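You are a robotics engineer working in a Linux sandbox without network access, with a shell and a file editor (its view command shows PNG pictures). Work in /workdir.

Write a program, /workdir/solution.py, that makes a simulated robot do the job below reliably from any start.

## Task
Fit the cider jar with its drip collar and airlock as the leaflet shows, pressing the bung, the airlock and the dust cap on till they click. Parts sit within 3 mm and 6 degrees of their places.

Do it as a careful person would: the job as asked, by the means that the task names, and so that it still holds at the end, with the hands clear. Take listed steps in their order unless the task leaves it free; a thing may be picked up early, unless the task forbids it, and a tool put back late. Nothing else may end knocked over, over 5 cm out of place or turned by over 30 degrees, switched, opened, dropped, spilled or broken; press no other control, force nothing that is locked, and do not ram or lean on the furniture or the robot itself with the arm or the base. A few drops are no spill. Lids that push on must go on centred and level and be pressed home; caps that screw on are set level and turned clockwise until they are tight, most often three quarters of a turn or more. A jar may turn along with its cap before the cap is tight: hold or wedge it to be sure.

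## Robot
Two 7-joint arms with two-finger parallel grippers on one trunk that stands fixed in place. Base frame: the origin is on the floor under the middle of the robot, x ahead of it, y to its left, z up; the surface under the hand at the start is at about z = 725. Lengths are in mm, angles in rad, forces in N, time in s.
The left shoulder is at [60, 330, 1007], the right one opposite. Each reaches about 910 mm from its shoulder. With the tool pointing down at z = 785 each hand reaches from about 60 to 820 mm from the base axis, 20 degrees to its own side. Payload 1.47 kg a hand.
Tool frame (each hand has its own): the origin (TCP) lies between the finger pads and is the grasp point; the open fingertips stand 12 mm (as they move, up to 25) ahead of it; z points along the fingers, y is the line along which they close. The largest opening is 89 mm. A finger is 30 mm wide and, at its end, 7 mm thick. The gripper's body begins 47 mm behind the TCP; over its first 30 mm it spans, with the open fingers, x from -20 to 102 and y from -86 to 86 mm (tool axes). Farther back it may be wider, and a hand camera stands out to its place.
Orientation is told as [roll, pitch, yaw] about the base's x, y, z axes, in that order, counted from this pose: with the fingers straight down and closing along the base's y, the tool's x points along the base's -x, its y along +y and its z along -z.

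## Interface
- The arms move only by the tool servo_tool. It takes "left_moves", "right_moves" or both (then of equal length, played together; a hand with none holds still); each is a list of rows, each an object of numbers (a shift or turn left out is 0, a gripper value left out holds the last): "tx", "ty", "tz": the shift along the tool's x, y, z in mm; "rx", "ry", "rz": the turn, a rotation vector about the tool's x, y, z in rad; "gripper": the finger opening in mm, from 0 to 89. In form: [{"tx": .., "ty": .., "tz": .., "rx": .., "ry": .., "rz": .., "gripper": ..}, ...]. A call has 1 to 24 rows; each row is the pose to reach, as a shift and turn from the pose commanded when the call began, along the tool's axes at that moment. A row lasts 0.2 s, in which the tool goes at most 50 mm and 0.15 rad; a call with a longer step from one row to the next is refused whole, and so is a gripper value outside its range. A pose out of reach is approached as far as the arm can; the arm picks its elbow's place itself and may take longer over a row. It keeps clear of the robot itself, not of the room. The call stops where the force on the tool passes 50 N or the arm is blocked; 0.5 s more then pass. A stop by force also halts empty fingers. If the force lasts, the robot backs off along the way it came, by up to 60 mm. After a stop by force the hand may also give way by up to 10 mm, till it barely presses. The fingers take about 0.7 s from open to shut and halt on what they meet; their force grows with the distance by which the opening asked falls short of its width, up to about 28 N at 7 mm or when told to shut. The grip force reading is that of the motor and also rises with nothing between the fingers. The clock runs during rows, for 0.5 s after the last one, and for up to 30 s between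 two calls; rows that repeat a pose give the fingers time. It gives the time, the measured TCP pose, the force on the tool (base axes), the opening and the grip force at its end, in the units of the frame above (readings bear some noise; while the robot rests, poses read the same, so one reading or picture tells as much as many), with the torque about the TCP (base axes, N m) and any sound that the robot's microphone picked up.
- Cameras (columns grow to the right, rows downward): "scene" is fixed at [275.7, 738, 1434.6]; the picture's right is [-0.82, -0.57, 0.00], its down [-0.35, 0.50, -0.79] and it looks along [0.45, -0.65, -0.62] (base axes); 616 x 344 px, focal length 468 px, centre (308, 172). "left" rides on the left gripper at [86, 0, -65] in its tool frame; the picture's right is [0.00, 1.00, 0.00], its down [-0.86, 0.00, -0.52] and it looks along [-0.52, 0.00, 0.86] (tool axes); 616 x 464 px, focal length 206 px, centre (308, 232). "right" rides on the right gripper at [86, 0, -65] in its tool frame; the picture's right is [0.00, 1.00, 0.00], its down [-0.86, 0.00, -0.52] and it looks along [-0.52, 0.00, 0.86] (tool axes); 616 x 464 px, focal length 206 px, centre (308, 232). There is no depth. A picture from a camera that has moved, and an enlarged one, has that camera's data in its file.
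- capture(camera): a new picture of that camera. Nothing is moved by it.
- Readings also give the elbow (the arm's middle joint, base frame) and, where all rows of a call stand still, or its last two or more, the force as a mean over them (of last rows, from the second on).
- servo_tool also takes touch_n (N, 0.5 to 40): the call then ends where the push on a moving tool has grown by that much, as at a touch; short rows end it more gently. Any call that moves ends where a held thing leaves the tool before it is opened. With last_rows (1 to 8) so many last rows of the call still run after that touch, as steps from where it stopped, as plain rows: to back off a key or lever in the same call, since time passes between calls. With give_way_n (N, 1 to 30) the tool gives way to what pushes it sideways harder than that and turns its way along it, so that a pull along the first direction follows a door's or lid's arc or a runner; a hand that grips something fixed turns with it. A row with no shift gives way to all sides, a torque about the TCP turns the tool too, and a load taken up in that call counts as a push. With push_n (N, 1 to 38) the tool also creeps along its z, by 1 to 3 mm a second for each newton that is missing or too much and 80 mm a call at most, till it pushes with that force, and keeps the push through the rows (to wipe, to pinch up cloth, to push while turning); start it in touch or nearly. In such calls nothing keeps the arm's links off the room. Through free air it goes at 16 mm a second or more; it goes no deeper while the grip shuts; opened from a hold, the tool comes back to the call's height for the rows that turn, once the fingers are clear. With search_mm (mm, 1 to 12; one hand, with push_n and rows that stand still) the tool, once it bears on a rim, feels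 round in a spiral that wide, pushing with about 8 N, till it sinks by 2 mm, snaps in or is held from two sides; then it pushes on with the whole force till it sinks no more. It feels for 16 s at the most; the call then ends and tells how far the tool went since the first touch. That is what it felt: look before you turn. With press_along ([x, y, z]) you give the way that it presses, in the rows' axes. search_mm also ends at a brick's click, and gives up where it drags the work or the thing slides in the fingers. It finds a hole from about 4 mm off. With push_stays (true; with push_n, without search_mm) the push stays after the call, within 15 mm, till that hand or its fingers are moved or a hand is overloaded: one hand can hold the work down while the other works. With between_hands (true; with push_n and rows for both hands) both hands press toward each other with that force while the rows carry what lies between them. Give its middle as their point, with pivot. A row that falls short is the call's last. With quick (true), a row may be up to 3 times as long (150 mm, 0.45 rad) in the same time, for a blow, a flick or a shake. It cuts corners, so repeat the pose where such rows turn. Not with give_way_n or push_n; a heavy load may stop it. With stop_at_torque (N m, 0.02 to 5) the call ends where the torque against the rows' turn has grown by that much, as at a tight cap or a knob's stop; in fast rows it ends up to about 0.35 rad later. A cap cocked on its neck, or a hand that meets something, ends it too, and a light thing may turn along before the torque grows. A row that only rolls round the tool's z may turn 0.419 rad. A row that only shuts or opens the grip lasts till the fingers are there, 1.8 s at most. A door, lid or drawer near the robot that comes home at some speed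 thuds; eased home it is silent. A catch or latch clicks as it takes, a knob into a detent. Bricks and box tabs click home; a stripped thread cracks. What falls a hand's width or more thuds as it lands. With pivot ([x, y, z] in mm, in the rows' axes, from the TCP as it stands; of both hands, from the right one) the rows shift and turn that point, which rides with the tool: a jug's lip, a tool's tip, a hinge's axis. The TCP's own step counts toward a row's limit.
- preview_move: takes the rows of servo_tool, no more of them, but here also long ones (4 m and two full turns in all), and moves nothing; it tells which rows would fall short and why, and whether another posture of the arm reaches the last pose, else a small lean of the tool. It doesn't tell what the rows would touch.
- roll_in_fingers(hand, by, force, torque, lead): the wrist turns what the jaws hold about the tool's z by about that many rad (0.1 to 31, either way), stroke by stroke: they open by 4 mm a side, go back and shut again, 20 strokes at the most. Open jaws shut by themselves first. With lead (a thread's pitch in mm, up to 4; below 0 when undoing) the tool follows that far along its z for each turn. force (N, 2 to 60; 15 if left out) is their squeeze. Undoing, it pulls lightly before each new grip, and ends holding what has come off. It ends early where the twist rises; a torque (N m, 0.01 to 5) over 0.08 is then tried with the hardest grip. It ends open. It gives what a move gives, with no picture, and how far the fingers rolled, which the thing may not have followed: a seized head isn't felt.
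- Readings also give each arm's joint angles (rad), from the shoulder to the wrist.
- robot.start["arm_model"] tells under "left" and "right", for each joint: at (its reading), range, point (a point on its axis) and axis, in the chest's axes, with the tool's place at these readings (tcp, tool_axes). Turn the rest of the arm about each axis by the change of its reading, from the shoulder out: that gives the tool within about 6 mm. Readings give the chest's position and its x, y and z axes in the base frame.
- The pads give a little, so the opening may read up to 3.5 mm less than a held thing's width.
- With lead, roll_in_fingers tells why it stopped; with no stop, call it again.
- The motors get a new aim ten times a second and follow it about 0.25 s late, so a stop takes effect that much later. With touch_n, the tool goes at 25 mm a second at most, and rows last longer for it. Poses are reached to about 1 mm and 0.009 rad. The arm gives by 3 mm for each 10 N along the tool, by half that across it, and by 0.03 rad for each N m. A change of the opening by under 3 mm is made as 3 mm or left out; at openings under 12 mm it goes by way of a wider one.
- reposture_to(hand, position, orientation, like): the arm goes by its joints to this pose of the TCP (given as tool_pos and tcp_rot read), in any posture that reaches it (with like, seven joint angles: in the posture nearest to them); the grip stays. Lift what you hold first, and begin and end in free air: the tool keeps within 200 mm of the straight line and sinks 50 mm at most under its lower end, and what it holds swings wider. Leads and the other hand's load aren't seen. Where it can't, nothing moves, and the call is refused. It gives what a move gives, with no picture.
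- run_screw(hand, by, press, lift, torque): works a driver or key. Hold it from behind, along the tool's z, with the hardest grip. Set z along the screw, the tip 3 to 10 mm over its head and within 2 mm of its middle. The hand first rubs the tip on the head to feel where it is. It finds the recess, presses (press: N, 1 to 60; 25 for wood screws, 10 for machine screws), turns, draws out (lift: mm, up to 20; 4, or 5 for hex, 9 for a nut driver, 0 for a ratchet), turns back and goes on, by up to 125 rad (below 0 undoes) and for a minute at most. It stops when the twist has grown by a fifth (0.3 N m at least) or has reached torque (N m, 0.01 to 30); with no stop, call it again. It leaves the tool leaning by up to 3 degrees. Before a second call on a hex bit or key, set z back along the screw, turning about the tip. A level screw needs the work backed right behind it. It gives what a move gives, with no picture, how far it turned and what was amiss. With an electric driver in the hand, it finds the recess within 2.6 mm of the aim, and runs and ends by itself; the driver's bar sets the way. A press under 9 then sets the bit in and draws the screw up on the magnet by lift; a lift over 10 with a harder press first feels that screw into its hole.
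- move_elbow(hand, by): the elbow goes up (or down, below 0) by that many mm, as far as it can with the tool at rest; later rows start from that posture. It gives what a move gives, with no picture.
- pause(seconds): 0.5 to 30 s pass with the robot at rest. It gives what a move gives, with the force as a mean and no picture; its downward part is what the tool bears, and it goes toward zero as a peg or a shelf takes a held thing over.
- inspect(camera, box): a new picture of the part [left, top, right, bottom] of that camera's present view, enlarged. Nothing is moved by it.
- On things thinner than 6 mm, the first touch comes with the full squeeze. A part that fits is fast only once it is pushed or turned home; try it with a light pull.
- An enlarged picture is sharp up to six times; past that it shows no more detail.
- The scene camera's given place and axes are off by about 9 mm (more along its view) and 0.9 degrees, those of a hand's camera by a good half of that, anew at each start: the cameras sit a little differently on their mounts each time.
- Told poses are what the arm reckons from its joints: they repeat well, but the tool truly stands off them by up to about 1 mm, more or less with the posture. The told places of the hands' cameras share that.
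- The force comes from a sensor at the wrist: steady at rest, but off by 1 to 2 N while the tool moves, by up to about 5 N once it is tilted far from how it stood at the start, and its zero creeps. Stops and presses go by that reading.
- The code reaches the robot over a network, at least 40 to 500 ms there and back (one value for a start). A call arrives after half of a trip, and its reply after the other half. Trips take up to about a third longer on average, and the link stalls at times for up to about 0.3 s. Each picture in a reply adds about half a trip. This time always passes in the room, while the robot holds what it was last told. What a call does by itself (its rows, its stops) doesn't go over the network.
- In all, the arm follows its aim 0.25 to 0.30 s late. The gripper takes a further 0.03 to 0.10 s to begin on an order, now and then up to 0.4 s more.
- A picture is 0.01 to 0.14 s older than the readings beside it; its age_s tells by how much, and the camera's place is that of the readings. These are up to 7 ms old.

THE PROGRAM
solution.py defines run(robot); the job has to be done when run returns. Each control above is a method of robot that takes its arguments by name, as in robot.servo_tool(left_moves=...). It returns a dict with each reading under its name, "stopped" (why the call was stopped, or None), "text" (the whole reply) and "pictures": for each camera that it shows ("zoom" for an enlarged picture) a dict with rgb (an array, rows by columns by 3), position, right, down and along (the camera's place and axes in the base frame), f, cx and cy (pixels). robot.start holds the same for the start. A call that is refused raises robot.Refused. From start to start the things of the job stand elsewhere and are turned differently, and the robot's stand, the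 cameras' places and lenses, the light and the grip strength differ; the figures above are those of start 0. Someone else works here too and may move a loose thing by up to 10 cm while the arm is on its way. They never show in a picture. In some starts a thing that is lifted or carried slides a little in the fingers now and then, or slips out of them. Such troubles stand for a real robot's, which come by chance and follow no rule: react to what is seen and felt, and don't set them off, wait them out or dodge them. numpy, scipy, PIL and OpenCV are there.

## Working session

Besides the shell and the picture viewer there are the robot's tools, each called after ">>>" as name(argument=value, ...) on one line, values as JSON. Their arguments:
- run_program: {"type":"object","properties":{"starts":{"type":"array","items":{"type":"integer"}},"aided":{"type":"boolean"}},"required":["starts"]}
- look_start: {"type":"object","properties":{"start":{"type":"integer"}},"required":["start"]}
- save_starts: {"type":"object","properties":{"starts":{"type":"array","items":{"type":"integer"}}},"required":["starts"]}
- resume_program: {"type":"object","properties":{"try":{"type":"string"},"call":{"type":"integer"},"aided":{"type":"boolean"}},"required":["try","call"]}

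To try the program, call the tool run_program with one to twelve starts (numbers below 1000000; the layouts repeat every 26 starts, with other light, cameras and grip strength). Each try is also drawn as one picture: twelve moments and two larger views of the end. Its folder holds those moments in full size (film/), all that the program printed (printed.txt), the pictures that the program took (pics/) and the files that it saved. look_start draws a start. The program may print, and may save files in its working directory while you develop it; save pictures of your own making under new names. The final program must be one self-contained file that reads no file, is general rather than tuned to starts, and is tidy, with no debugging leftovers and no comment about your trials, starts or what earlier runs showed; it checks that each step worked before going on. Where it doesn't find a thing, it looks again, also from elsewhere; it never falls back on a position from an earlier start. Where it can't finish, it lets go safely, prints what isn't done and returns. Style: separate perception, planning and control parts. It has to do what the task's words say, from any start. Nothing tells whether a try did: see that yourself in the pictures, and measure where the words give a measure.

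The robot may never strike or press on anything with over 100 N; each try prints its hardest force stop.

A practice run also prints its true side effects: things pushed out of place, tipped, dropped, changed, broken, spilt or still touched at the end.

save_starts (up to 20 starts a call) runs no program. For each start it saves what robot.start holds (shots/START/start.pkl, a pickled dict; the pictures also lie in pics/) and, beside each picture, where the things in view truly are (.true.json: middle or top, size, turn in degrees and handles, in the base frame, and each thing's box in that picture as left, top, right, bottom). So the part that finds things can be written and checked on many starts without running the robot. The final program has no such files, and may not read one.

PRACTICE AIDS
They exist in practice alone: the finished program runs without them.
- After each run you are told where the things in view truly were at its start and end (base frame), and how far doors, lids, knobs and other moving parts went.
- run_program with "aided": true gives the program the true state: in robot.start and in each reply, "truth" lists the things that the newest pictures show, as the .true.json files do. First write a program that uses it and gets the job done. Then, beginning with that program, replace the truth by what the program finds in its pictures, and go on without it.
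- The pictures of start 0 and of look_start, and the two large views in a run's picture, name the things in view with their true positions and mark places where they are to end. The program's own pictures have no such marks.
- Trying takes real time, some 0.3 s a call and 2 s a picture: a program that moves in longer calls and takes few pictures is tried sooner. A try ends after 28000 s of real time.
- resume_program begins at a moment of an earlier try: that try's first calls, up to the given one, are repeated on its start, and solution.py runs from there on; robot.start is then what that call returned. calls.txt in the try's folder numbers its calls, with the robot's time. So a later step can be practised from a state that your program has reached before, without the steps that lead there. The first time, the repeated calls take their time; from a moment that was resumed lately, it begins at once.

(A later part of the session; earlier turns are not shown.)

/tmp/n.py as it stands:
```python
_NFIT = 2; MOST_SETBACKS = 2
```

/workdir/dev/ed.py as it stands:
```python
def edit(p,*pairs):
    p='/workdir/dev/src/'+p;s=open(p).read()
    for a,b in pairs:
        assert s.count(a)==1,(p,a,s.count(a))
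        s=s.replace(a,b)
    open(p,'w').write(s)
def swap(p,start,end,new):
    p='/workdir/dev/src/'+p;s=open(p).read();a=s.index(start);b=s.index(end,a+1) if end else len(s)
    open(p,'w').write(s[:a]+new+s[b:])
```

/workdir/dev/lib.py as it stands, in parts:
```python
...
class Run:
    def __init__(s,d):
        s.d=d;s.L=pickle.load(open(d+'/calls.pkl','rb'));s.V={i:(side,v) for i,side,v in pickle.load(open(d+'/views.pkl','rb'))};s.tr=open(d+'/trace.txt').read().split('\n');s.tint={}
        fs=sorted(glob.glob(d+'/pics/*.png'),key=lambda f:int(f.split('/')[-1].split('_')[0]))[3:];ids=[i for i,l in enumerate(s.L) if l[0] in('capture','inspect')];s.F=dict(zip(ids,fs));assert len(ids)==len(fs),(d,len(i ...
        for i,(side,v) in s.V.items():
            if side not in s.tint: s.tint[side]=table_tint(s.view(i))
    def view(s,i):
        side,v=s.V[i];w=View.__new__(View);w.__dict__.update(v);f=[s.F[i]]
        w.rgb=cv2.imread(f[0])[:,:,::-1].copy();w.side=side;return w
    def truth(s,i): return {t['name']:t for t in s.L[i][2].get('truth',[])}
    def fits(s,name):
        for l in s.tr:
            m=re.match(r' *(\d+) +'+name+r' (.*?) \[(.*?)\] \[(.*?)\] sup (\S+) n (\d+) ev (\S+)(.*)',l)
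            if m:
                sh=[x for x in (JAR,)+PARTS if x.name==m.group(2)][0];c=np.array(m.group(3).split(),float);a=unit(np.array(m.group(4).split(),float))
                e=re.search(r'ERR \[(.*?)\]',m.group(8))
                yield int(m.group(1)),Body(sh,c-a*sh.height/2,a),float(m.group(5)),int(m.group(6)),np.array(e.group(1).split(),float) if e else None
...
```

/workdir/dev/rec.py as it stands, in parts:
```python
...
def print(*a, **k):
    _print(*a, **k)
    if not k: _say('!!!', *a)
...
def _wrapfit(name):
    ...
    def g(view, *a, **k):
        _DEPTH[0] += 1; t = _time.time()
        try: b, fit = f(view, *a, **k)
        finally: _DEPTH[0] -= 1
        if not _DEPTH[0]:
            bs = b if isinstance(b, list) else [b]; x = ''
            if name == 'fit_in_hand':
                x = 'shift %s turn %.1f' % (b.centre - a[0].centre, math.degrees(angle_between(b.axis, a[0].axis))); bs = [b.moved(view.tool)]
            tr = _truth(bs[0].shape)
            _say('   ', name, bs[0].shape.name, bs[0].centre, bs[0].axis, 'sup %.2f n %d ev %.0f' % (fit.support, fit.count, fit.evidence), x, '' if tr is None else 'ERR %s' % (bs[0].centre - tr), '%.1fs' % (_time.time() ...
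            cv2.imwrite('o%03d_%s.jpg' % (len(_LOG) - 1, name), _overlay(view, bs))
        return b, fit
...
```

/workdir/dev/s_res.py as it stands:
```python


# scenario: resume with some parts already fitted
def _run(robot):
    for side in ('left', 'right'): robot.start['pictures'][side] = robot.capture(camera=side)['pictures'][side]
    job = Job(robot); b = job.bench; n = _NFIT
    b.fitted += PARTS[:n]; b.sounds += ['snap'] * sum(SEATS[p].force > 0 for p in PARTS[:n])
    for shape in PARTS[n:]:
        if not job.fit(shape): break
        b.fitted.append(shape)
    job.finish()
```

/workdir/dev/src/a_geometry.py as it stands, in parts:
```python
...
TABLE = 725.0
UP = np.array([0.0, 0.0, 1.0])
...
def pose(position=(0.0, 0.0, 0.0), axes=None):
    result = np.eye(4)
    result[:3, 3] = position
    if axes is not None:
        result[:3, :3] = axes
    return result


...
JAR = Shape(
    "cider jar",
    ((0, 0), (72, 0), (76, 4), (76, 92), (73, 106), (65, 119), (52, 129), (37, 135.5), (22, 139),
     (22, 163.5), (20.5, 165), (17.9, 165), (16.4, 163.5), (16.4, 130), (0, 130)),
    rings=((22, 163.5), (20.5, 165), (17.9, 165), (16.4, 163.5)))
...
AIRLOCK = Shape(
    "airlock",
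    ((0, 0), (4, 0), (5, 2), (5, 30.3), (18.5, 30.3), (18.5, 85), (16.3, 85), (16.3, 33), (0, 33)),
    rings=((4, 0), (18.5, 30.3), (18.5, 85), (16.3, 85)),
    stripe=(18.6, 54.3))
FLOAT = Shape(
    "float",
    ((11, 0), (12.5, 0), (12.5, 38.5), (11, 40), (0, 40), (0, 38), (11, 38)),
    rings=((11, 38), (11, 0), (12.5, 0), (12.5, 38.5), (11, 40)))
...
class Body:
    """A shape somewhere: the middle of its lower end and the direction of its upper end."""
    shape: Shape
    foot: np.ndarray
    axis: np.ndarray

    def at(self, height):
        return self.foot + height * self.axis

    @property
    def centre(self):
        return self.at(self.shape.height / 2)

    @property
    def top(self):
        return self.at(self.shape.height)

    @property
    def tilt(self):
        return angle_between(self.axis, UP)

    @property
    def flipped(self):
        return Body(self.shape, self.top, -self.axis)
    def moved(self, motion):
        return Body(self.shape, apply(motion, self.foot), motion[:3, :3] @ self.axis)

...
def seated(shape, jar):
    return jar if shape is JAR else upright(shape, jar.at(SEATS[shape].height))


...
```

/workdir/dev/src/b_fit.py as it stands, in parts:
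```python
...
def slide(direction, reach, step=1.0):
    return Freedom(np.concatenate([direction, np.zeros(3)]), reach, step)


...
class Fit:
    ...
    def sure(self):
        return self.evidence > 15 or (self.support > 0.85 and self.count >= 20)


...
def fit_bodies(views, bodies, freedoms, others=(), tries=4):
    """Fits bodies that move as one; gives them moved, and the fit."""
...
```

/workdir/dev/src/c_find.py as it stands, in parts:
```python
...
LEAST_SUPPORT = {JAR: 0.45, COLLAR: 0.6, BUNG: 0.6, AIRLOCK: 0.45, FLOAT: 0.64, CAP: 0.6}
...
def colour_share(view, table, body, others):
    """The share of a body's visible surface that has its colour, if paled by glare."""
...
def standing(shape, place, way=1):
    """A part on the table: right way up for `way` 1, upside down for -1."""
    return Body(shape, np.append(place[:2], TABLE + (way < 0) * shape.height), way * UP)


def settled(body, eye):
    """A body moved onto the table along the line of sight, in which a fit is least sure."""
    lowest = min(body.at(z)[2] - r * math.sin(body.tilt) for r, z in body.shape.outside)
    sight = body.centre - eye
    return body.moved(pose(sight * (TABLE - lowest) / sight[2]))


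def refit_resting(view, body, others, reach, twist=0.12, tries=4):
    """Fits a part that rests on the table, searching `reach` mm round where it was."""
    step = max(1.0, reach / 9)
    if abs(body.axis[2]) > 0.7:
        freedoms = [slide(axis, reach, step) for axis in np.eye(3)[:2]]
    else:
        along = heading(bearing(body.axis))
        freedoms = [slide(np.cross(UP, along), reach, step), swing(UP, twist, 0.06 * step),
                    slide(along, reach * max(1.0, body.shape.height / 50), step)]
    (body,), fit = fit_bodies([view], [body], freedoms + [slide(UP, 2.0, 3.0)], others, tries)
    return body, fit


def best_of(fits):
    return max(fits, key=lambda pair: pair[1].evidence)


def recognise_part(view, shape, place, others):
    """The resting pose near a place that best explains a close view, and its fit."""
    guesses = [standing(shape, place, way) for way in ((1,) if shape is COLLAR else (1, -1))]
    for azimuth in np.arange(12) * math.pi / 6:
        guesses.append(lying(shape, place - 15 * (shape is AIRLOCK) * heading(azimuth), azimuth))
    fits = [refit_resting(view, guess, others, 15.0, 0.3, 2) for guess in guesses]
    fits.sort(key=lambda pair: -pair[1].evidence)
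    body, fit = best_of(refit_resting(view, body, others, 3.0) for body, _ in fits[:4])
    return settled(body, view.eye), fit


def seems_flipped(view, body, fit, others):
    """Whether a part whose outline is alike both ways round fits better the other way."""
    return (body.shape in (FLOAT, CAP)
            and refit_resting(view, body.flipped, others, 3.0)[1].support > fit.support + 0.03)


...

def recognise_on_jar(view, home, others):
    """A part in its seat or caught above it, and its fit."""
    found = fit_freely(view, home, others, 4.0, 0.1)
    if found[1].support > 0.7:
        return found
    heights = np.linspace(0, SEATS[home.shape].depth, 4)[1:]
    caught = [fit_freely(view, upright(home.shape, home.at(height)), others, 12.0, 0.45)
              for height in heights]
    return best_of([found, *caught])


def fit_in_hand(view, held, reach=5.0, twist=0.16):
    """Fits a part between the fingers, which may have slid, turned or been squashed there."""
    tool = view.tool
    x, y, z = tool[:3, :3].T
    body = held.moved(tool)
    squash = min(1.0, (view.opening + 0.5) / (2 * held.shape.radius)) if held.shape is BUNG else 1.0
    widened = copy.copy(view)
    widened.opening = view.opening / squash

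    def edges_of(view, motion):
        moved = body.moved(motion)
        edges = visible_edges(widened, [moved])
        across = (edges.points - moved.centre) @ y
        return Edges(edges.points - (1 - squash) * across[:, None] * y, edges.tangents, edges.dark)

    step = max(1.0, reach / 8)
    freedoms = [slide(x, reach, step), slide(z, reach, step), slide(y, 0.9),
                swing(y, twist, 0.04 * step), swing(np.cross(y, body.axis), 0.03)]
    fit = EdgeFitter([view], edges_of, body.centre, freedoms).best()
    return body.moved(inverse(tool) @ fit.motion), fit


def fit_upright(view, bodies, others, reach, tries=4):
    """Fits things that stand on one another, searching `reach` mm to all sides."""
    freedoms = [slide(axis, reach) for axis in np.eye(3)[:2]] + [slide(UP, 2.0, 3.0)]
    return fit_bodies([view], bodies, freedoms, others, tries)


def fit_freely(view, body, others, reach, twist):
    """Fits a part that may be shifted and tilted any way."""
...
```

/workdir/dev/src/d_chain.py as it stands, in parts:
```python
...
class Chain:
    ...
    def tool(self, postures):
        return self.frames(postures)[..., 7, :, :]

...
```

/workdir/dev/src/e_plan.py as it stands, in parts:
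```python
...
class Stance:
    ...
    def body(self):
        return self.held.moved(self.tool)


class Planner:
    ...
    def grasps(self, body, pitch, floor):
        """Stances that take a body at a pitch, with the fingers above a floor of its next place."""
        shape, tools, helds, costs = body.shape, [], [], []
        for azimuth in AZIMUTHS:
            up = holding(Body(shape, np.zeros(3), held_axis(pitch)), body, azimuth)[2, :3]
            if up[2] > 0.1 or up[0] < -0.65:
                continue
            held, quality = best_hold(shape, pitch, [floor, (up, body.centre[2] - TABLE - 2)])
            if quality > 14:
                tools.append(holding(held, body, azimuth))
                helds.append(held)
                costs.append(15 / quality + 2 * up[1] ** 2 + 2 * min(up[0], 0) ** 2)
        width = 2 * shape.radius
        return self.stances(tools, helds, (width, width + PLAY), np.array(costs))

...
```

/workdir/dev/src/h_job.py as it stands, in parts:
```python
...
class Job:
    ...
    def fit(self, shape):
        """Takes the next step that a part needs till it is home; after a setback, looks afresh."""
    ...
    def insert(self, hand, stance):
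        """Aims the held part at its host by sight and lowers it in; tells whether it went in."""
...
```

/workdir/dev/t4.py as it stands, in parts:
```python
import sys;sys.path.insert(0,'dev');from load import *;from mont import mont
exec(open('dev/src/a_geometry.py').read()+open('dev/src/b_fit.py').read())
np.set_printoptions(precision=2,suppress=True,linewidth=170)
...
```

View /workdir/dev/a.png

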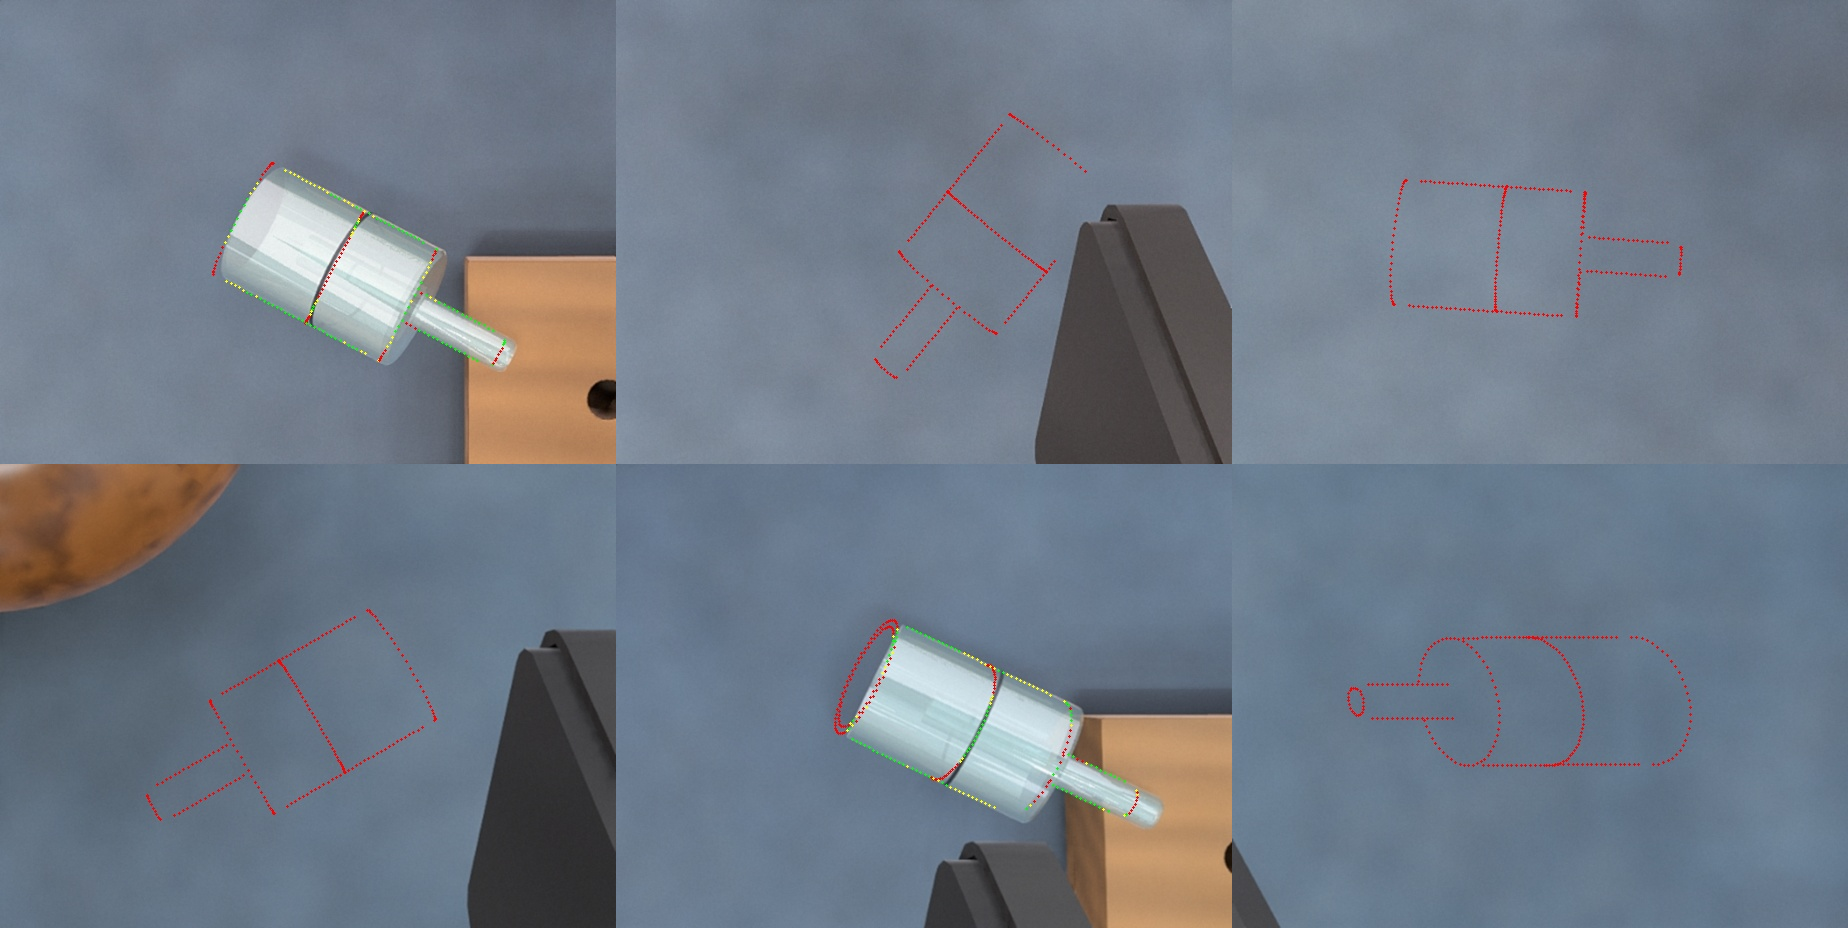

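```bash
cd /workdir; cat > /tmp/e.py <<'EOF'
import sys,glob; sys.path.insert(0,'/workdir/dev'); from ed import *
edit('a_geometry.py',("""    @property
    def flipped(self):
""","""    @property
    def lowest(self):
        return min(self.at(z)[2] - r * math.sin(self.tilt) for r, z in self.shape.outside)

    @property
    def flipped(self):
"""))
swap('c_find.py','def settled(','def refit_resting(','''def settled(body, eye, level=TABLE):
    """A body moved onto a level along the line of sight, in which a fit is least sure."""
    sight = body.centre - eye
    return body.moved(pose(sight * (level - body.lowest) / sight[2]))


''')
edit('c_find.py',("""def seems_flipped(""","""def refit_propped(view, body, others):
    \"\"\"Fits a part that may lean on some low thing, or lie on top of it.\"\"\"
    leaning_on = fit_freely(view, settled(body, view.eye, TABLE + 5), others, 5.0, 0.45)
    leaning_on = fit_freely(view, settled(leaning_on[0], view.eye), others, 2.0, 0.1)
    perched = [refit_resting(view, settled(body, view.eye, TABLE + height), others, 5.0)
               for height in (14, 28)]
    return best_of([leaning_on, *perched])


def seems_flipped("""))
EOF
python3 /tmp/e.py; cat > dev/t50.py <<'EOF'
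exec(open('/workdir/dev/lib.py').read())
import time
for pat in sys.argv[1:]:
  for d in sorted(glob.glob('/workdir/runs/'+pat)):
    try: R=Run(d)
    except Exception as e: print(d,e);continue
    for i,b,sup,n,err in R.fits('recognise_part'):
        if not 0.25<sup<0.8: continue
        v=R.view(i);t=time.time();b2,f=refit_propped(v,b,[]);T=R.truth(i).get(b.shape.name)
        true=err is not None and np.linalg.norm(err[:2])<15
        print(d[14:],i,b.shape.name,'TRUE ' if true else 'false','%.2f -> %.2f'%(sup,f.support),'+%.2f'%(f.support-sup),'ev %.0f'%f.evidence,'col %.2f'%colour_share(v,R.tint[v.side],b2,[]),'low %.0f tilt %.0f'%(b2.lowest-TABLE,math.degrees(b2.tilt)),(b2.centre-T['centre'],T.get('tilt')) if true else '','%.1fs'%(time.time()-t),flush=True)
EOF
export OMP_NUM_THREADS=1; (python3 dev/t50.py '048*' '040*' > /tmp/p1.txt &  python3 dev/t50.py '041*' '039*' > /tmp/p2.txt; wait); cat /tmp/p1.txt /tmp/p2.txt | wc -l; cat /tmp/p1.txt /tmp/p2.txt | grep -E '\+0\.(0[6-9]|[1-9])' | cut -c1-170
```

```text
321
040_start57 361 float false 0.53 -> 0.61 +0.08 ev 28 col 0.13 low 14 tilt 90  0.7s
040_start57 429 float false 0.47 -> 0.56 +0.09 ev 19 col 0.04 low -2 tilt 90  0.8s
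040_start65 214 airlock TRUE  0.75 -> 0.82 +0.07 ev 93 col 0.99 low -1 tilt 91 (array([ 0.28, -0.87,  0.34]), 90) 0.7s
040_start69 127 drip collar false 0.30 -> 0.36 +0.06 ev -17 col 0.87 low -0 tilt 100  0.9s
040_start69 187 drip collar false 0.26 -> 0.33 +0.07 ev -18 col 0.80 low 0 tilt 85  0.8s
040_start69 200 drip collar false 0.27 -> 0.57 +0.30 ev 31 col 1.00 low -1 tilt 85  0.8s
040_start69 211 drip collar false 0.29 -> 0.35 +0.06 ev -18 col 0.86 low 0 tilt 100  0.9s
040_start69 214 drip collar false 0.27 -> 0.53 +0.26 ev 21 col 0.84 low -1 tilt 109  0.7s
040_start69 265 drip collar false 0.30 -> 0.39 +0.09 ev -16 col 0.91 low -0 tilt 88  0.8s
040_start69 271 drip collar false 0.26 -> 0.61 +0.35 ev 42 col 1.00 low -0 tilt 85  0.8s
040_start69 409 drip collar false 0.26 -> 0.53 +0.27 ev 15 col 1.00 low -0 tilt 85  0.8s
040_start69 429 drip collar false 0.36 -> 0.73 +0.37 ev 71 col 1.00 low -0 tilt 92  0.8s
040_start69 430 drip collar false 0.38 -> 0.44 +0.06 ev -1 col 1.00 low -1 tilt 88  0.7s
040_start69 502 drip collar false 0.27 -> 0.36 +0.09 ev -15 col 0.85 low 0 tilt 99  0.9s
040_start69 553 drip collar false 0.26 -> 0.64 +0.38 ev 47 col 1.00 low -0 tilt 85  0.8s
040_start69 574 drip collar false 0.29 -> 0.39 +0.10 ev -11 col 0.94 low -0 tilt 85  0.8s
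040_start70 112 drip collar false 0.31 -> 0.64 +0.33 ev 49 col 0.38 low -0 tilt 95  0.8s
040_start70 117 drip collar false 0.35 -> 0.62 +0.27 ev 33 col 1.00 low -1 tilt 105  0.7s
040_start70 128 drip collar false 0.28 -> 0.35 +0.07 ev -14 col 1.00 low 28 tilt 90  0.8s
040_start70 194 drip collar false 0.35 -> 0.62 +0.27 ev 32 col 0.98 low -1 tilt 105  0.7s
040_start70 247 drip collar false 0.42 -> 0.56 +0.14 ev 22 col 0.98 low -0 tilt 93  0.7s
040_start70 261 drip collar false 0.32 -> 0.62 +0.30 ev 44 col 1.00 low 0 tilt 89  0.7s
040_start70 271 drip collar false 0.35 -> 0.63 +0.28 ev 35 col 0.98 low 1 tilt 105  0.7s
040_start70 335 drip collar false 0.55 -> 0.72 +0.17 ev 52 col 0.98 low -0 tilt 92  0.7s
040_start70 378 drip collar false 0.30 -> 0.73 +0.43 ev 54 col 1.00 low -0 tilt 92  0.7s
040_start70 393 drip collar false 0.34 -> 0.63 +0.29 ev 33 col 0.97 low -1 tilt 105  0.7s
040_start70 474 drip collar false 0.35 -> 0.63 +0.28 ev 34 col 0.95 low 0 tilt 105  0.7s
040_start70 524 drip collar false 0.35 -> 0.61 +0.26 ev 30 col 0.98 low -1 tilt 105  0.7s
040_start70 534 drip collar false 0.56 -> 0.73 +0.17 ev 58 col 1.00 low -0 tilt 92  0.7s
040_start74 365 float false 0.44 -> 0.73 +0.29 ev 48 col 0.60 low 27 tilt 90  0.6s
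040_start74 391 float false 0.46 -> 0.55 +0.09 ev 17 col 0.00 low 1 tilt 88  0.8s
040_start74 441 float false 0.36 -> 0.45 +0.09 ev -1 col 0.00 low -0 tilt 90  0.7s
040_start74 445 float false 0.36 -> 0.50 +0.14 ev 7 col 0.00 low -0 tilt 81  0.7s
040_start74 449 float false 0.39 -> 0.50 +0.11 ev 9 col 0.23 low 2 tilt 90  0.8s
040_start74 451 float false 0.43 -> 0.55 +0.12 ev 18 col 0.00 low 0 tilt 88  0.8s
040_start74 492 float false 0.49 -> 0.55 +0.06 ev 18 col 0.12 low -2 tilt 89  0.7s
040_start74 499 float false 0.32 -> 0.39 +0.07 ev -7 col 0.22 low 15 tilt 90  0.6s
040_start74 503 float false 0.37 -> 0.49 +0.12 ev 7 col 0.00 low -2 tilt 79  0.7s
040_start74 509 float false 0.43 -> 0.55 +0.12 ev 17 col 0.00 low 0 tilt 88  0.8s
040_start74 549 float false 0.47 -> 0.70 +0.23 ev 44 col 0.51 low 28 tilt 90  0.8s
040_start74 550 float false 0.45 -> 0.59 +0.14 ev 24 col 0.16 low 0 tilt 161  0.8s
040_start74 596 float false 0.50 -> 0.71 +0.21 ev 44 col 0.53 low 13 tilt 90  0.7s
040_start74 597 float false 0.45 -> 0.61 +0.16 ev 23 col 0.18 low 0 tilt 19  0.7s
040_start74 614 float false 0.34 -> 0.49 +0.15 ev 7 col 0.00 low -2 tilt 57  0.7s
040_start74 620 float false 0.44 -> 0.54 +0.10 ev 16 col 0.00 low 0 tilt 88  0.8s
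040_start74 657 float false 0.43 -> 0.54 +0.11 ev 14 col 0.18 low -0 tilt 165  0.7s
040_start74 660 float false 0.45 -> 0.51 +0.06 ev 11 col 0.56 low 1 tilt 88  0.8s
040_start74 669 float false 0.29 -> 0.39 +0.10 ev -8 col 0.60 low 1 tilt 89  0.7s
040_start74 705 float false 0.46 -> 0.71 +0.25 ev 45 col 0.50 low 0 tilt 90  0.8s
040_start74 706 float false 0.42 -> 0.48 +0.06 ev 4 col 0.22 low 1 tilt 90  0.8s
040_start74 708 float false 0.29 -> 0.37 +0.08 ev -14 col 0.73 low 2 tilt 148  0.7s
040_start74 713 float false 0.50 -> 0.56 +0.06 ev 20 col 0.13 low 2 tilt 89  0.8s
040_start74 729 float false 0.39 -> 0.51 +0.12 ev 10 col 0.24 low 1 tilt 90  0.8s
040_start74 731 float false 0.46 -> 0.55 +0.09 ev 17 col 0.00 low 1 tilt 89  0.8s
041_start52 633 dust cap TRUE  0.62 -> 0.72 +0.10 ev 56 col 0.90 low -2 tilt 91 (array([4.56, 1.58, 8.15]), 91) 0.6s
041_start52 637 dust cap false 0.54 -> 0.60 +0.06 ev 19 col 0.00 low -1 tilt 89  0.7s
041_start52 752 dust cap false 0.46 -> 0.52 +0.06 ev 8 col 0.00 low -0 tilt 89  0.6s
041_start52 753 dust cap false 0.56 -> 0.63 +0.07 ev 23 col 0.00 low -1 tilt 89  0.7s
041_start54 193 airlock TRUE  0.61 -> 0.69 +0.08 ev 71 col 1.00 low -2 tilt 90 (array([ 2.2 ,  2.21, -1.58]), 90) 0.8s
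041_start55 200 airlock TRUE  0.61 -> 0.69 +0.08 ev 62 col 1.00 low -2 tilt 91 (array([-0.78,  0.24, -0.44]), 90) 0.7s
041_start59 461 dust cap false 0.36 -> 0.43 +0.07 ev -2 col 0.00 low 14 tilt 90  0.7s
041_start59 464 dust cap false 0.36 -> 0.43 +0.07 ev -3 col 0.00 low -0 tilt 104  0.7s
041_start59 468 dust cap false 0.48 -> 0.66 +0.18 ev 44 col 0.00 low 0 tilt 85  0.6s
041_start59 503 dust cap false 0.36 -> 0.62 +0.26 ev 25 col 0.00 low 0 tilt 101  0.7s
041_start59 508 dust cap false 0.49 -> 0.67 +0.18 ev 46 col 0.00 low 0 tilt 85  0.6s
041_start59 541 dust cap false 0.37 -> 0.61 +0.24 ev 24 col 0.00 low 0 tilt 101  0.7s
041_start59 546 dust cap false 0.48 -> 0.67 +0.19 ev 46 col 0.00 low 0 tilt 85  0.6s
041_start59 580 dust cap false 0.34 -> 0.63 +0.29 ev 26 col 0.00 low 0 tilt 100  0.7s
041_start59 582 dust cap false 0.39 -> 0.46 +0.07 ev 2 col 0.00 low 1 tilt 75  0.6s
041_start59 585 dust cap false 0.49 -> 0.65 +0.16 ev 43 col 0.00 low 0 tilt 85  0.6s
041_start59 620 dust cap false 0.35 -> 0.61 +0.26 ev 24 col 0.00 low 0 tilt 101  0.7s
041_start59 627 dust cap false 0.48 -> 0.59 +0.11 ev 29 col 0.00 low 0 tilt 87  0.6s
041_start59 662 dust cap false 0.33 -> 0.60 +0.27 ev 23 col 0.00 low 1 tilt 101  0.7s
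041_start59 667 dust cap false 0.46 -> 0.66 +0.20 ev 43 col 0.00 low 0 tilt 85  0.6s
041_start59 701 dust cap false 0.36 -> 0.67 +0.31 ev 32 col 0.00 low 0 tilt 102  0.7s
041_start59 708 dust cap false 0.48 -> 0.67 +0.19 ev 45 col 0.00 low 0 tilt 85  0.6s
041_start60 119 bung TRUE  0.75 -> 0.85 +0.10 ev 62 col 0.87 low 1 tilt 85 (array([0.  , 0.67, 2.36]), 83) 0.7s
041_start60 294 airlock TRUE  0.65 -> 0.72 +0.07 ev 70 col 1.00 low -2 tilt 91 (array([-0.02, -0.01, -1.51]), 90) 0.7s
041_start63 155 airlock TRUE  0.73 -> 0.81 +0.08 ev 109 col 1.00 low 1 tilt 91 (array([-0.52, -0.21,  1.91]), 90) 0.8s
041_start72 163 airlock TRUE  0.71 -> 0.78 +0.07 ev 81 col 1.00 low -2 tilt 92 (array([ 0.57, -0.56, -0.23]), 90) 0.7s
039_start54 115 airlock TRUE  0.62 -> 0.70 +0.08 ev 74 col 1.00 low -2 tilt 90 (array([ 1.77,  1.98, -1.55]), 90) 0.8s
039_start55 120 airlock TRUE  0.59 -> 0.68 +0.09 ev 58 col 1.00 low -2 tilt 92 (array([ 0.45,  0.22, -0.01]), 90) 0.7s
039_start58 114 airlock TRUE  0.61 -> 0.72 +0.11 ev 69 col 1.00 low -3 tilt 91 (array([ 1.48, -0.08, -2.21]), 90) 0.7s
039_start63 147 airlock TRUE  0.72 -> 0.80 +0.08 ev 104 col 1.00 low 1 tilt 91 (array([-0.47,  0.03,  2.15]), 90) 0.8s
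```

```bash
cd /workdir; head -12 /tmp/p1.txt | cut -c1-200; cat /tmp/p1.txt /tmp/p2.txt | grep 'airlock false' | cut -c1-150 | sort -k7 -r | head; cat /tmp/p1.txt /tmp/p2.txt | grep 'TRUE' | grep -v airlock | cut -c1-150 | head -40
```

```text
/workdir/runs/048_start1051 ('/workdir/runs/048_start1051', 50, 47)
040_start53 50 drip collar TRUE  0.77 -> 0.78 +0.01 ev 131 col 1.00 low 1 tilt 0 (array([ 1.36, -0.38,  1.1 ]), 0) 1.0s
040_start53 92 drip collar TRUE  0.75 -> 0.76 +0.01 ev 124 col 1.00 low -0 tilt 0 (array([ 1.39, -0.46, -0.01]), 0) 1.0s
040_start53 211 airlock TRUE  0.70 -> 0.69 +-0.01 ev 54 col 1.00 low 0 tilt 90 (array([ 0.96, -1.02,  0.93]), 90) 0.7s
040_start53 262 airlock TRUE  0.71 -> 0.71 +0.00 ev 78 col 1.00 low -2 tilt 90 (array([ 0.66,  2.06, -2.61]), 90) 0.8s
040_start57 47 drip collar TRUE  0.77 -> 0.78 +0.01 ev 131 col 1.00 low -0 tilt 0 (array([-0.85, -0.6 ,  0.02]), 0) 1.0s
040_start57 87 drip collar TRUE  0.75 -> 0.76 +0.01 ev 122 col 1.00 low -0 tilt 0 (array([-0.67, -0.77,  0.06]), 0) 1.0s
040_start57 156 bung TRUE  0.76 -> 0.79 +0.03 ev 52 col 1.00 low -1 tilt 83 (array([0.28, 1.69, 0.  ]), 83) 0.7s
040_start57 203 airlock TRUE  0.68 -> 0.73 +0.05 ev 70 col 1.00 low -2 tilt 92 (array([ 1.1 ,  1.02, -0.17]), 90) 0.7s
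040_start57 257 airlock TRUE  0.79 -> 0.78 +-0.01 ev 73 col 1.00 low -1 tilt 90 (array([ 1.56,  0.95, -1.63]), 90) 0.7s
040_start57 361 float false 0.53 -> 0.61 +0.08 ev 28 col 0.13 low 14 tilt 90  0.7s
040_start57 429 float false 0.47 -> 0.56 +0.09 ev 19 col 0.04 low -2 tilt 90  0.8s
041_start66 676 airlock false 0.48 -> 0.47 +-0.01 ev 5 col 0.80 low 0 tilt 90  0.6s
041_start66 455 airlock false 0.44 -> 0.46 +0.02 ev 3 col 0.87 low -0 tilt 90  0.7s
041_start66 308 airlock false 0.46 -> 0.46 +0.00 ev 3 col 0.86 low 1 tilt 90  0.7s
041_start66 527 airlock false 0.44 -> 0.44 +0.00 ev -1 col 0.86 low 0 tilt 90  0.7s
041_start66 238 airlock false 0.41 -> 0.42 +0.01 ev -9 col 0.83 low -0 tilt 90  0.7s
041_start66 604 airlock false 0.42 -> 0.42 +-0.00 ev -9 col 0.77 low 14 tilt 90  0.7s
041_start66 609 airlock false 0.39 -> 0.39 +-0.00 ev -15 col 1.00 low -1 tilt 90  0.7s
041_start66 381 airlock false 0.38 -> 0.38 +0.00 ev -17 col 1.00 low -0 tilt 89  0.7s
041_start66 460 airlock false 0.39 -> 0.38 +-0.01 ev -18 col 1.00 low -1 tilt 89  0.7s
041_start66 234 airlock false 0.38 -> 0.37 +-0.01 ev -19 col 1.00 low -2 tilt 91  0.7s
040_start53 50 drip collar TRUE  0.77 -> 0.78 +0.01 ev 131 col 1.00 low 1 tilt 0 (array([ 1.36, -0.38,  1.1 ]), 0) 1.0s
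040_start53 92 drip collar TRUE  0.75 -> 0.76 +0.01 ev 124 col 1.00 low -0 tilt 0 (array([ 1.39, -0.46, -0.01]), 0) 1.0s
040_start57 47 drip collar TRUE  0.77 -> 0.78 +0.01 ev 131 col 1.00 low -0 tilt 0 (array([-0.85, -0.6 ,  0.02]), 0) 1.0s
040_start57 87 drip collar TRUE  0.75 -> 0.76 +0.01 ev 122 col 1.00 low -0 tilt 0 (array([-0.67, -0.77,  0.06]), 0) 1.0s
040_start57 156 bung TRUE  0.76 -> 0.79 +0.03 ev 52 col 1.00 low -1 tilt 83 (array([0.28, 1.69, 0.  ]), 83) 0.7s
040_start61 201 bung TRUE  0.77 -> 0.77 +0.00 ev 48 col 0.97 low 1 tilt 180 (array([ 0.97, -0.84,  0.92]), 180) 0.7s
040_start61 232 bung TRUE  0.77 -> 0.78 +0.01 ev 49 col 1.00 low 1 tilt 180 (array([ 1.15, -0.77,  0.88]), 180) 0.7s
040_start61 263 bung TRUE  0.77 -> 0.78 +0.01 ev 49 col 1.00 low 1 tilt 180 (array([ 1.04, -0.62,  1.  ]), 180) 0.7s
040_start61 294 bung TRUE  0.77 -> 0.78 +0.01 ev 50 col 1.00 low 1 tilt 180 (array([ 1.09, -0.59,  0.85]), 180) 0.7s
040_start61 325 bung TRUE  0.77 -> 0.77 +0.00 ev 48 col 1.00 low 1 tilt 180 (array([ 0.95, -0.62,  0.84]), 180) 0.7s
040_start61 356 bung TRUE  0.78 -> 0.78 +-0.00 ev 50 col 1.00 low 1 tilt 180 (array([ 1.4 , -0.8 ,  0.96]), 180) 0.7s
040_start61 387 bung TRUE  0.77 -> 0.77 +0.00 ev 49 col 0.97 low 0 tilt 180 (array([ 0.81, -0.6 ,  0.57]), 180) 0.7s
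040_start62 163 bung TRUE  0.79 -> 0.80 +0.01 ev 50 col 1.00 low 1 tilt 83 (array([0.1 , 0.29, 1.62]), 83) 0.7s
040_start65 51 drip collar TRUE  0.74 -> 0.73 +-0.01 ev 108 col 1.00 low -4 tilt 1 (array([ 1.5 , -2.96, -3.73]), 0) 1.0s
040_start65 541 dust cap TRUE  0.74 -> 0.72 +-0.02 ev 57 col 1.00 low 0 tilt 90 (array([ 0.92, -0.72,  0.43]), 89) 0.6s
040_start70 48 drip collar TRUE  0.79 -> 0.81 +0.02 ev 142 col 1.00 low -2 tilt 1 (array([-1.55, -1.96, -1.66]), 0) 0.9s
040_start72 50 drip collar TRUE  0.78 -> 0.78 +-0.00 ev 129 col 1.00 low 0 tilt 0 (array([1.3 , 1.18, 0.32]), 0) 0.9s
040_start74 89 drip collar TRUE  0.74 -> 0.76 +0.02 ev 123 col 1.00 low -1 tilt 1 (array([-1.24,  0.41, -1.  ]), 0) 0.9s
041_start52 523 dust cap TRUE  0.72 -> 0.72 +0.00 ev 57 col 0.92 low -1 tilt 90 (array([5.21, 1.14, 8.98]), 90) 0.6s
041_start52 560 dust cap TRUE  0.72 -> 0.71 +-0.01 ev 55 col 0.93 low -2 tilt 90 (array([4.93, 0.8 , 8.18]), 90) 0.6s
041_start52 597 dust cap TRUE  0.71 -> 0.71 +-0.00 ev 53 col 0.92 low -1 tilt 90 (array([5.69, 1.87, 9.25]), 90) 0.6s
041_start52 633 dust cap TRUE  0.62 -> 0.72 +0.10 ev 56 col 0.90 low -2 tilt 91 (array([4.56, 1.58, 8.15]), 91) 0.6s
041_start52 677 dust cap TRUE  0.73 -> 0.74 +0.01 ev 60 col 0.88 low -1 tilt 90 (array([5.22, 1.8 , 9.06]), 90) 0.6s
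041_start52 713 dust cap TRUE  0.73 -> 0.74 +0.01 ev 59 col 0.88 low -2 tilt 90 (array([5.31, 1.48, 8.44]), 90) 0.6s
041_start52 749 dust cap TRUE  0.66 -> 0.67 +0.01 ev 46 col 0.90 low -2 tilt 90 (array([5.06, 1.1 , 8.46]), 91) 0.6s
041_start54 48 drip collar TRUE  0.76 -> 0.75 +-0.01 ev 118 col 1.00 low -0 tilt 0 (array([ 1.  ,  2.78, -0.22]), 0) 1.0s
041_start55 52 drip collar TRUE  0.79 -> 0.79 +0.00 ev 136 col 1.00 low -0 tilt 0 (array([-0.25,  1.57, -0.02]), 0) 1.0s
041_start55 386 float TRUE  0.76 -> 0.79 +0.03 ev 57 col 1.00 low 1 tilt 90 (array([-0.35,  1.37,  0.85]), 90) 0.7s
041_start55 415 float TRUE  0.77 -> 0.80 +0.03 ev 58 col 0.98 low 0 tilt 89 (array([-0.34,  1.58, -0.  ]), 90) 0.7s
041_start59 409 dust cap TRUE  0.79 -> 0.81 +0.02 ev 62 col 1.00 low -1 tilt 1 (array([ 0.6 , -0.71, -0.73]), 0) 0.8s
041_start60 47 drip collar TRUE  0.76 -> 0.77 +0.01 ev 127 col 1.00 low 0 tilt 0 (array([0.46, 0.86, 0.51]), 0) 1.0s
041_start60 119 bung TRUE  0.75 -> 0.85 +0.10 ev 62 col 0.87 low 1 tilt 85 (array([0.  , 0.67, 2.36]), 83) 0.7s
041_start60 469 dust cap TRUE  0.78 -> 0.83 +0.05 ev 54 col 1.00 low -2 tilt 4 (array([-0.52,  0.53, -0.48]), 0) 0.7s
041_start60 574 dust cap TRUE  0.76 -> 0.77 +0.01 ev 65 col 1.00 low 0 tilt 90 (array([0.44, 0.27, 0.17]), 90) 0.6s
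039_start54 47 drip collar TRUE  0.73 -> 0.72 +-0.01 ev 106 col 1.00 low -1 tilt 0 (array([ 0.95,  2.8 , -0.73]), 0) 1.0s
039_start54 191 dust cap TRUE  0.78 -> 0.77 +-0.01 ev 58 col 1.00 low 1 tilt 1 (array([2.35, 2.4 , 1.75]), 0) 0.8s
039_start60 50 drip collar TRUE  0.77 -> 0.78 +0.01 ev 131 col 1.00 low 0 tilt 0 (array([0.26, 1.07, 0.68]), 0) 1.0s
039_start60 200 dust cap TRUE  0.79 -> 0.83 +0.04 ev 62 col 1.00 low -3 tilt 5 (array([-0.81,  0.01, -1.35]), 0) 0.8s
039_start75 49 drip collar TRUE  0.79 -> 0.79 +0.00 ev 136 col 1.00 low 2 tilt 0 (array([1.57, 0.57, 1.79]), 0) 0.9s
```

```bash
cd /workdir; python3 - <<'EOF'
s=open('dev/lib.py').read()
s=s.replace("key=lambda f:int(f.split('/')[-1].split('_')[0]))[3:];","key=lambda f:int(f.split('/')[-1].split('_')[0]));fs=fs[len(fs)-sum(l[0] in('capture','inspect') for l in s.L):];")
open('dev/lib.py','w').write(s)
EOF
ls runs/048_start1051/pics | head -8; OMP_NUM_THREADS=1 python3 dev/t50.py '048*' | cut -c1-170
```

```text
159_left.json
159_left.png
160_right.json
160_right.png
164_zoom.json
164_zoom.png
166_zoom.json
166_zoom.png
048_start1051 47 airlock TRUE  0.51 -> 0.78 +0.27 ev 83 col 0.85 low 1 tilt 102 (array([ 0.99, -2.36,  1.36]), 102) 0.7s
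048_start1051 59 airlock TRUE  0.43 -> 0.82 +0.39 ev 105 col 0.81 low 0 tilt 103 (array([1.98, 1.25, 1.16]), 102) 0.8s
048_start1051 73 airlock TRUE  0.42 -> 0.78 +0.36 ev 85 col 0.95 low 1 tilt 103 (array([ 0.54, -3.14,  1.71]), 102) 0.7s
048_start1051 119 airlock TRUE  0.47 -> 0.79 +0.32 ev 87 col 0.92 low -0 tilt 103 (array([-0.16, -2.08,  0.4 ]), 102) 0.7s
048_start1051 120 airlock false 0.41 -> 0.50 +0.09 ev 15 col 0.26 low -0 tilt 92  0.7s
048_start1051 122 airlock false 0.40 -> 0.42 +0.02 ev -8 col 0.22 low 1 tilt 62  0.8s
048_start1051 124 airlock false 0.36 -> 0.38 +0.02 ev -21 col 0.76 low -0 tilt 90  0.8s
048_start1051 129 airlock TRUE  0.42 -> 0.83 +0.41 ev 107 col 0.86 low 0 tilt 103 (array([1.58, 1.07, 0.67]), 102) 0.8s
048_start1051 130 airlock false 0.35 -> 0.49 +0.14 ev 12 col 0.45 low 0 tilt 92  0.8s
048_start1051 135 airlock false 0.34 -> 0.38 +0.04 ev -18 col 0.16 low -3 tilt 111  0.7s
048_start1051 137 airlock false 0.44 -> 0.50 +0.06 ev 15 col 0.05 low -0 tilt 93  0.8s
048_start1051 138 airlock TRUE  0.44 -> 0.79 +0.35 ev 86 col 0.95 low 1 tilt 103 (array([-0.06, -3.41,  1.88]), 102) 0.7s
048_start1051 139 airlock false 0.35 -> 0.35 +0.00 ev -27 col 0.20 low 14 tilt 90  0.8s
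```

```bash
cd /workdir; cat > /tmp/e.py <<'EOF'
import sys,glob; sys.path.insert(0,'/workdir/dev'); from ed import *
edit('c_find.py',("""    body, fit = best_of(refit_resting(view, body, others, 3.0) for body, _ in fits[:4])
    return settled(body, view.eye), fit
""","""    body, fit = best_of(refit_resting(view, body, others, 3.0) for body, _ in fits[:4])
    good = LEAST_SUPPORT[shape] + 0.14
    if 0.25 < fit.support < good:
        propped, better = refit_propped(view, body, others)
        if better.support > max(good, fit.support + 0.12):
            return propped, better
    return settled(body, view.eye), fit
"""))
edit('e_plan.py',("[floor, (up, body.centre[2] - TABLE - 2)]","[floor, (up, body.centre[2] - body.lowest - 2)]"))
EOF
python3 /tmp/e.py; dev/build.sh dev/rec.py dev/s_res.py /tmp/n.py; awk 'length>100 {print FILENAME":"FNR": "$0}' dev/src/*.py
```

```text
built
```

>>> resume_program(try="042_start1051", call=129, aided=true)

```text
start 1051: the program ran to its end; ended at 431 s after 178 calls; force stops 0; side effects: none; picture: runs/049_start1051/film.png
truly, at the start (base frame, mm): cider jar middle [485.0, 127.0, 807.0], turned -32.0 degrees; drip collar middle [652.0, 340.0, 733.0], turned -133.0 degrees; float middle [632.0, -87.0, 745.0], turned 164.0 degrees; bung middle [656.0, 85.0, 742.0], turned 98.0 degrees; airlock middle [831.0, -36.0, 743.0], turned -138.0 degrees; dust cap middle [623.0, -202.0, 732.0], turned -119.0 degrees; airlock holder middle [740.0, -140.0, 739.0], turned -90.0 degrees
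truly, at the end (base frame, mm): cider jar middle [485.0, 127.0, 807.0], turned -32.0 degrees; drip collar middle [486.0, 127.0, 871.0], turned -164.0 degrees; float middle [485.0, 128.0, 932.0], turned -174.0 degrees; bung middle [485.0, 127.0, 892.0], turned 109.0 degrees; airlock middle [485.0, 127.0, 922.0], turned -130.0 degrees; dust cap middle [485.0, 127.0, 960.0], turned -97.0 degrees
```

```bash
cd /workdir; cat > /tmp/e.py <<'EOF'
import sys,glob; sys.path.insert(0,'/workdir/dev'); from ed import *
edit('c_find.py',("""def fit_in_hand(""","""def sight_float(view, jar):
    \"\"\"The float as it stands in the airlock, and its shift from the middle of the airlock's rim.\"\"\"
    airlock, home = seated(AIRLOCK, jar), seated(FLOAT, jar)
    (airlock,), rim = fit_upright(view, [airlock], [home], 6.0)
    home = home.moved(rim.motion)
    (body,), fit = fit_bodies([view], [home], [slide(way, 4.0) for way in np.eye(3)[:2]], [airlock])
    return body, (body.foot - home.foot) * (rim.sure and fit.sure)


def fit_in_hand("""))
EOF
python3 /tmp/e.py; cat > dev/t51.py <<'EOF'
exec(open('/workdir/dev/lib.py').read())
for pat in sys.argv[1:]:
  for d in sorted(glob.glob('/workdir/runs/'+pat)):
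    try: R=Run(d)
    except Exception as e: continue
    for i,b,sup,n,err in R.fits('recognise_on_jar'):
        if b.shape is not FLOAT or sup<0.5: continue
        T=[R.truth(j) for j in range(i,min(i+40,len(R.L)))];T=[t for t in T if 'float' in t and 'airlock' in t]
        if not T: continue
        o=np.mean([np.subtract(t['float']['centre'],t['airlock']['centre']) for t in T],0);jar=standing(JAR,np.array(T[0]['airlock']['centre'])+(1,-1,0))
        v=R.view(i);b2,off=sight_float(v,jar)
        (a,),rim=fit_upright(v,[seated(AIRLOCK,jar)],[seated(FLOAT,jar)],6.0)
        print(d[14:],i,off[:2],o[:2],'err %.1f'%np.linalg.norm((off-o)[:2]),'sup %.2f'%sup,'rim %.2f %d'%(rim.support,rim.count),'along tool y %.1f x %.1f'%(off@v.tool[:3,1],off@np.cross(UP,v.tool[:3,1])))
EOF
OMP_NUM_THREADS=1 python3 dev/t51.py '03[79]*' '04[019]*'
```

```text
037_start64 225 [-0.57 -0.41] [-1.  0.] err 0.6 sup 0.97 rim 0.96 110 along tool y 0.6 x -0.4
037_start65 180 [ 0.4  -0.06] [1. 0.] err 0.6 sup 0.92 rim 0.82 234 along tool y 0.1 x 0.4
037_start66 187 [ 0.49 -0.29] [0. 0.] err 0.6 sup 0.81 rim 0.85 243 along tool y 0.6 x 0.1
037_start68 195 [-0.11  0.22] [0. 0.] err 0.2 sup 0.78 rim 0.80 244 along tool y -0.2 x -0.2
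037_start69 199 [0.35 0.11] [0. 0.] err 0.4 sup 0.95 rim 0.86 110 along tool y -0.3 x 0.2
037_start70 223 [ 0.12 -0.32] [1. 0.] err 0.9 sup 0.95 rim 0.89 110 along tool y 0.3 x -0.1
037_start71 230 [-1.1   1.14] [-2.  2.] err 1.2 sup 0.93 rim 0.91 110 along tool y -1.6 x 0.0
037_start72 231 [0.5  0.28] [1. 1.] err 0.9 sup 0.94 rim 0.85 246 along tool y -0.2 x 0.5
037_start73 207 [-0.44  0.43] [0. 1.] err 0.7 sup 0.90 rim 0.79 233 along tool y -0.6 x -0.1
037_start74 212 [ 0.7  -0.92] [ 1. -1.] err 0.3 sup 0.87 rim 0.80 236 along tool y 1.1 x -0.2
037_start75 418 [0.18 0.47] [0.95 1.  ] err 0.9 sup 0.89 rim 0.83 234 along tool y -0.2 x 0.5
039_start52 232 [0.3  1.01] [1. 1.] err 0.7 sup 0.85 rim 0.85 244 along tool y -1.0 x -0.1
039_start54 189 [0.2  0.02] [0. 0.] err 0.2 sup 0.89 rim 0.83 244 along tool y -0.1 x 0.2
039_start55 192 [-0.4   0.19] [-1.    0.65] err 0.8 sup 0.89 rim 0.78 235 along tool y -0.1 x -0.4
039_start56 229 [0.5  0.14] [0.93 0.  ] err 0.5 sup 0.81 rim 0.84 244 along tool y 0.2 x 0.5
039_start58 188 [ 0.44 -1.01] [ 1. -1.] err 0.6 sup 0.73 rim 0.84 244 along tool y 0.9 x 0.6
039_start60 195 [-0.01  0.81] [0. 0.] err 0.8 sup 0.88 rim 0.84 244 along tool y -0.7 x -0.3
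039_start63 273 [-0.02 -0.39] [0. 0.] err 0.4 sup 0.87 rim 0.88 244 along tool y 0.3 x -0.3
039_start66 238 [-0.43  0.31] [-1.  0.] err 0.6 sup 0.79 rim 0.86 244 along tool y -0.5 x -0.1
039_start67 267 [0.27 0.61] [0. 0.] err 0.7 sup 0.93 rim 0.84 244 along tool y -0.6 x 0.3
039_start68 201 [-0.83  0.39] [-1.  0.] err 0.4 sup 0.83 rim 0.82 246 along tool y -0.0 x -0.9
039_start71 194 [0.44 0.86] [0. 1.] err 0.5 sup 0.88 rim 0.89 110 along tool y -0.3 x 0.9
039_start75 189 [ 0.98 -0.02] [1.95 0.  ] err 1.0 sup 0.90 rim 0.81 233 along tool y 0.7 x 0.7
040_start53 394 [ 0.58 -1.71] [ 1. -1.] err 0.8 sup 0.88 rim 0.81 238 along tool y 1.6 x 0.9
040_start62 368 [-0.65 -1.02] [ 0. -1.] err 0.7 sup 0.88 rim 0.83 243 along tool y 1.1 x -0.4
040_start64 430 [-0.22 -1.28] [ 0. -1.] err 0.4 sup 0.78 rim 0.81 194 along tool y 1.1 x 0.8
040_start65 394 [1.16 0.35] [1. 0.] err 0.4 sup 0.61 rim 0.82 171 along tool y 0.8 x 0.9
040_start65 430 [0.81 0.15] [1. 0.] err 0.2 sup 0.82 rim 0.85 243 along tool y -0.2 x 0.8
040_start73 469 [0.11 0.04] [0. 0.] err 0.1 sup 0.67 rim 0.83 245 along tool y 0.1 x 0.1
040_start73 509 [-0.16  0.  ] [0. 0.] err 0.2 sup 0.82 rim 0.85 243 along tool y 0.1 x -0.1
040_start74 397 [0. 0.] [-316. -219.] err 384.5 sup 0.69 rim 0.86 243 along tool y 0.0 x 0.0
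040_start74 457 [ 0. -0.] [-316. -219.] err 384.5 sup 0.71 rim 0.86 243 along tool y 0.0 x 0.0
040_start74 515 [-0.  0.] [-316. -219.] err 384.5 sup 0.69 rim 0.86 243 along tool y 0.0 x 0.0
040_start74 623 [0. 0.] [-316. -219.] err 384.5 sup 0.52 rim 0.82 243 along tool y 0.0 x 0.0
040_start74 672 [0. 0.] [-316. -219.] err 384.5 sup 0.55 rim 0.82 243 along tool y 0.0 x 0.0
040_start74 734 [-0. -0.] [-316. -219.] err 384.5 sup 0.59 rim 0.81 243 along tool y 0.0 x 0.0
041_start52 472 [1.1  0.01] [1. 0.] err 0.1 sup 0.78 rim 0.76 240 along tool y 0.6 x 0.9
041_start54 441 [0.14 0.24] [0. 0.] err 0.3 sup 0.79 rim 0.79 247 along tool y -0.3 x 0.0
041_start55 529 [-0.8  -1.41] [-1. -1.] err 0.5 sup 0.87 rim 0.83 241 along tool y 1.5 x -0.5
041_start56 443 [ 1.  -0.1] [1. 0.] err 0.1 sup 0.84 rim 0.83 242 along tool y -0.3 x 1.0
041_start58 504 [-0.37 -0.58] [0. 0.] err 0.7 sup 0.74 rim 0.81 244 along tool y 0.1 x -0.7
041_start59 405 [-0.47 -0.03] [-1.  0.] err 0.5 sup 0.91 rim 0.83 240 along tool y -0.2 x -0.4
041_start60 465 [1.66 0.27] [2. 0.] err 0.4 sup 0.76 rim 0.85 220 along tool y 1.0 x 1.4
041_start63 411 [ 0.48 -0.03] [0. 0.] err 0.5 sup 0.95 rim 0.83 241 along tool y -0.1 x 0.5
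041_start71 430 [0.04 0.98] [-1.  1.] err 1.0 sup 0.88 rim 0.81 239 along tool y -0.7 x 0.7
049_start1051 116 [-0.25  0.53] [0. 1.] err 0.5 sup 0.77 rim 0.84 245 along tool y -0.5 x 0.2
```

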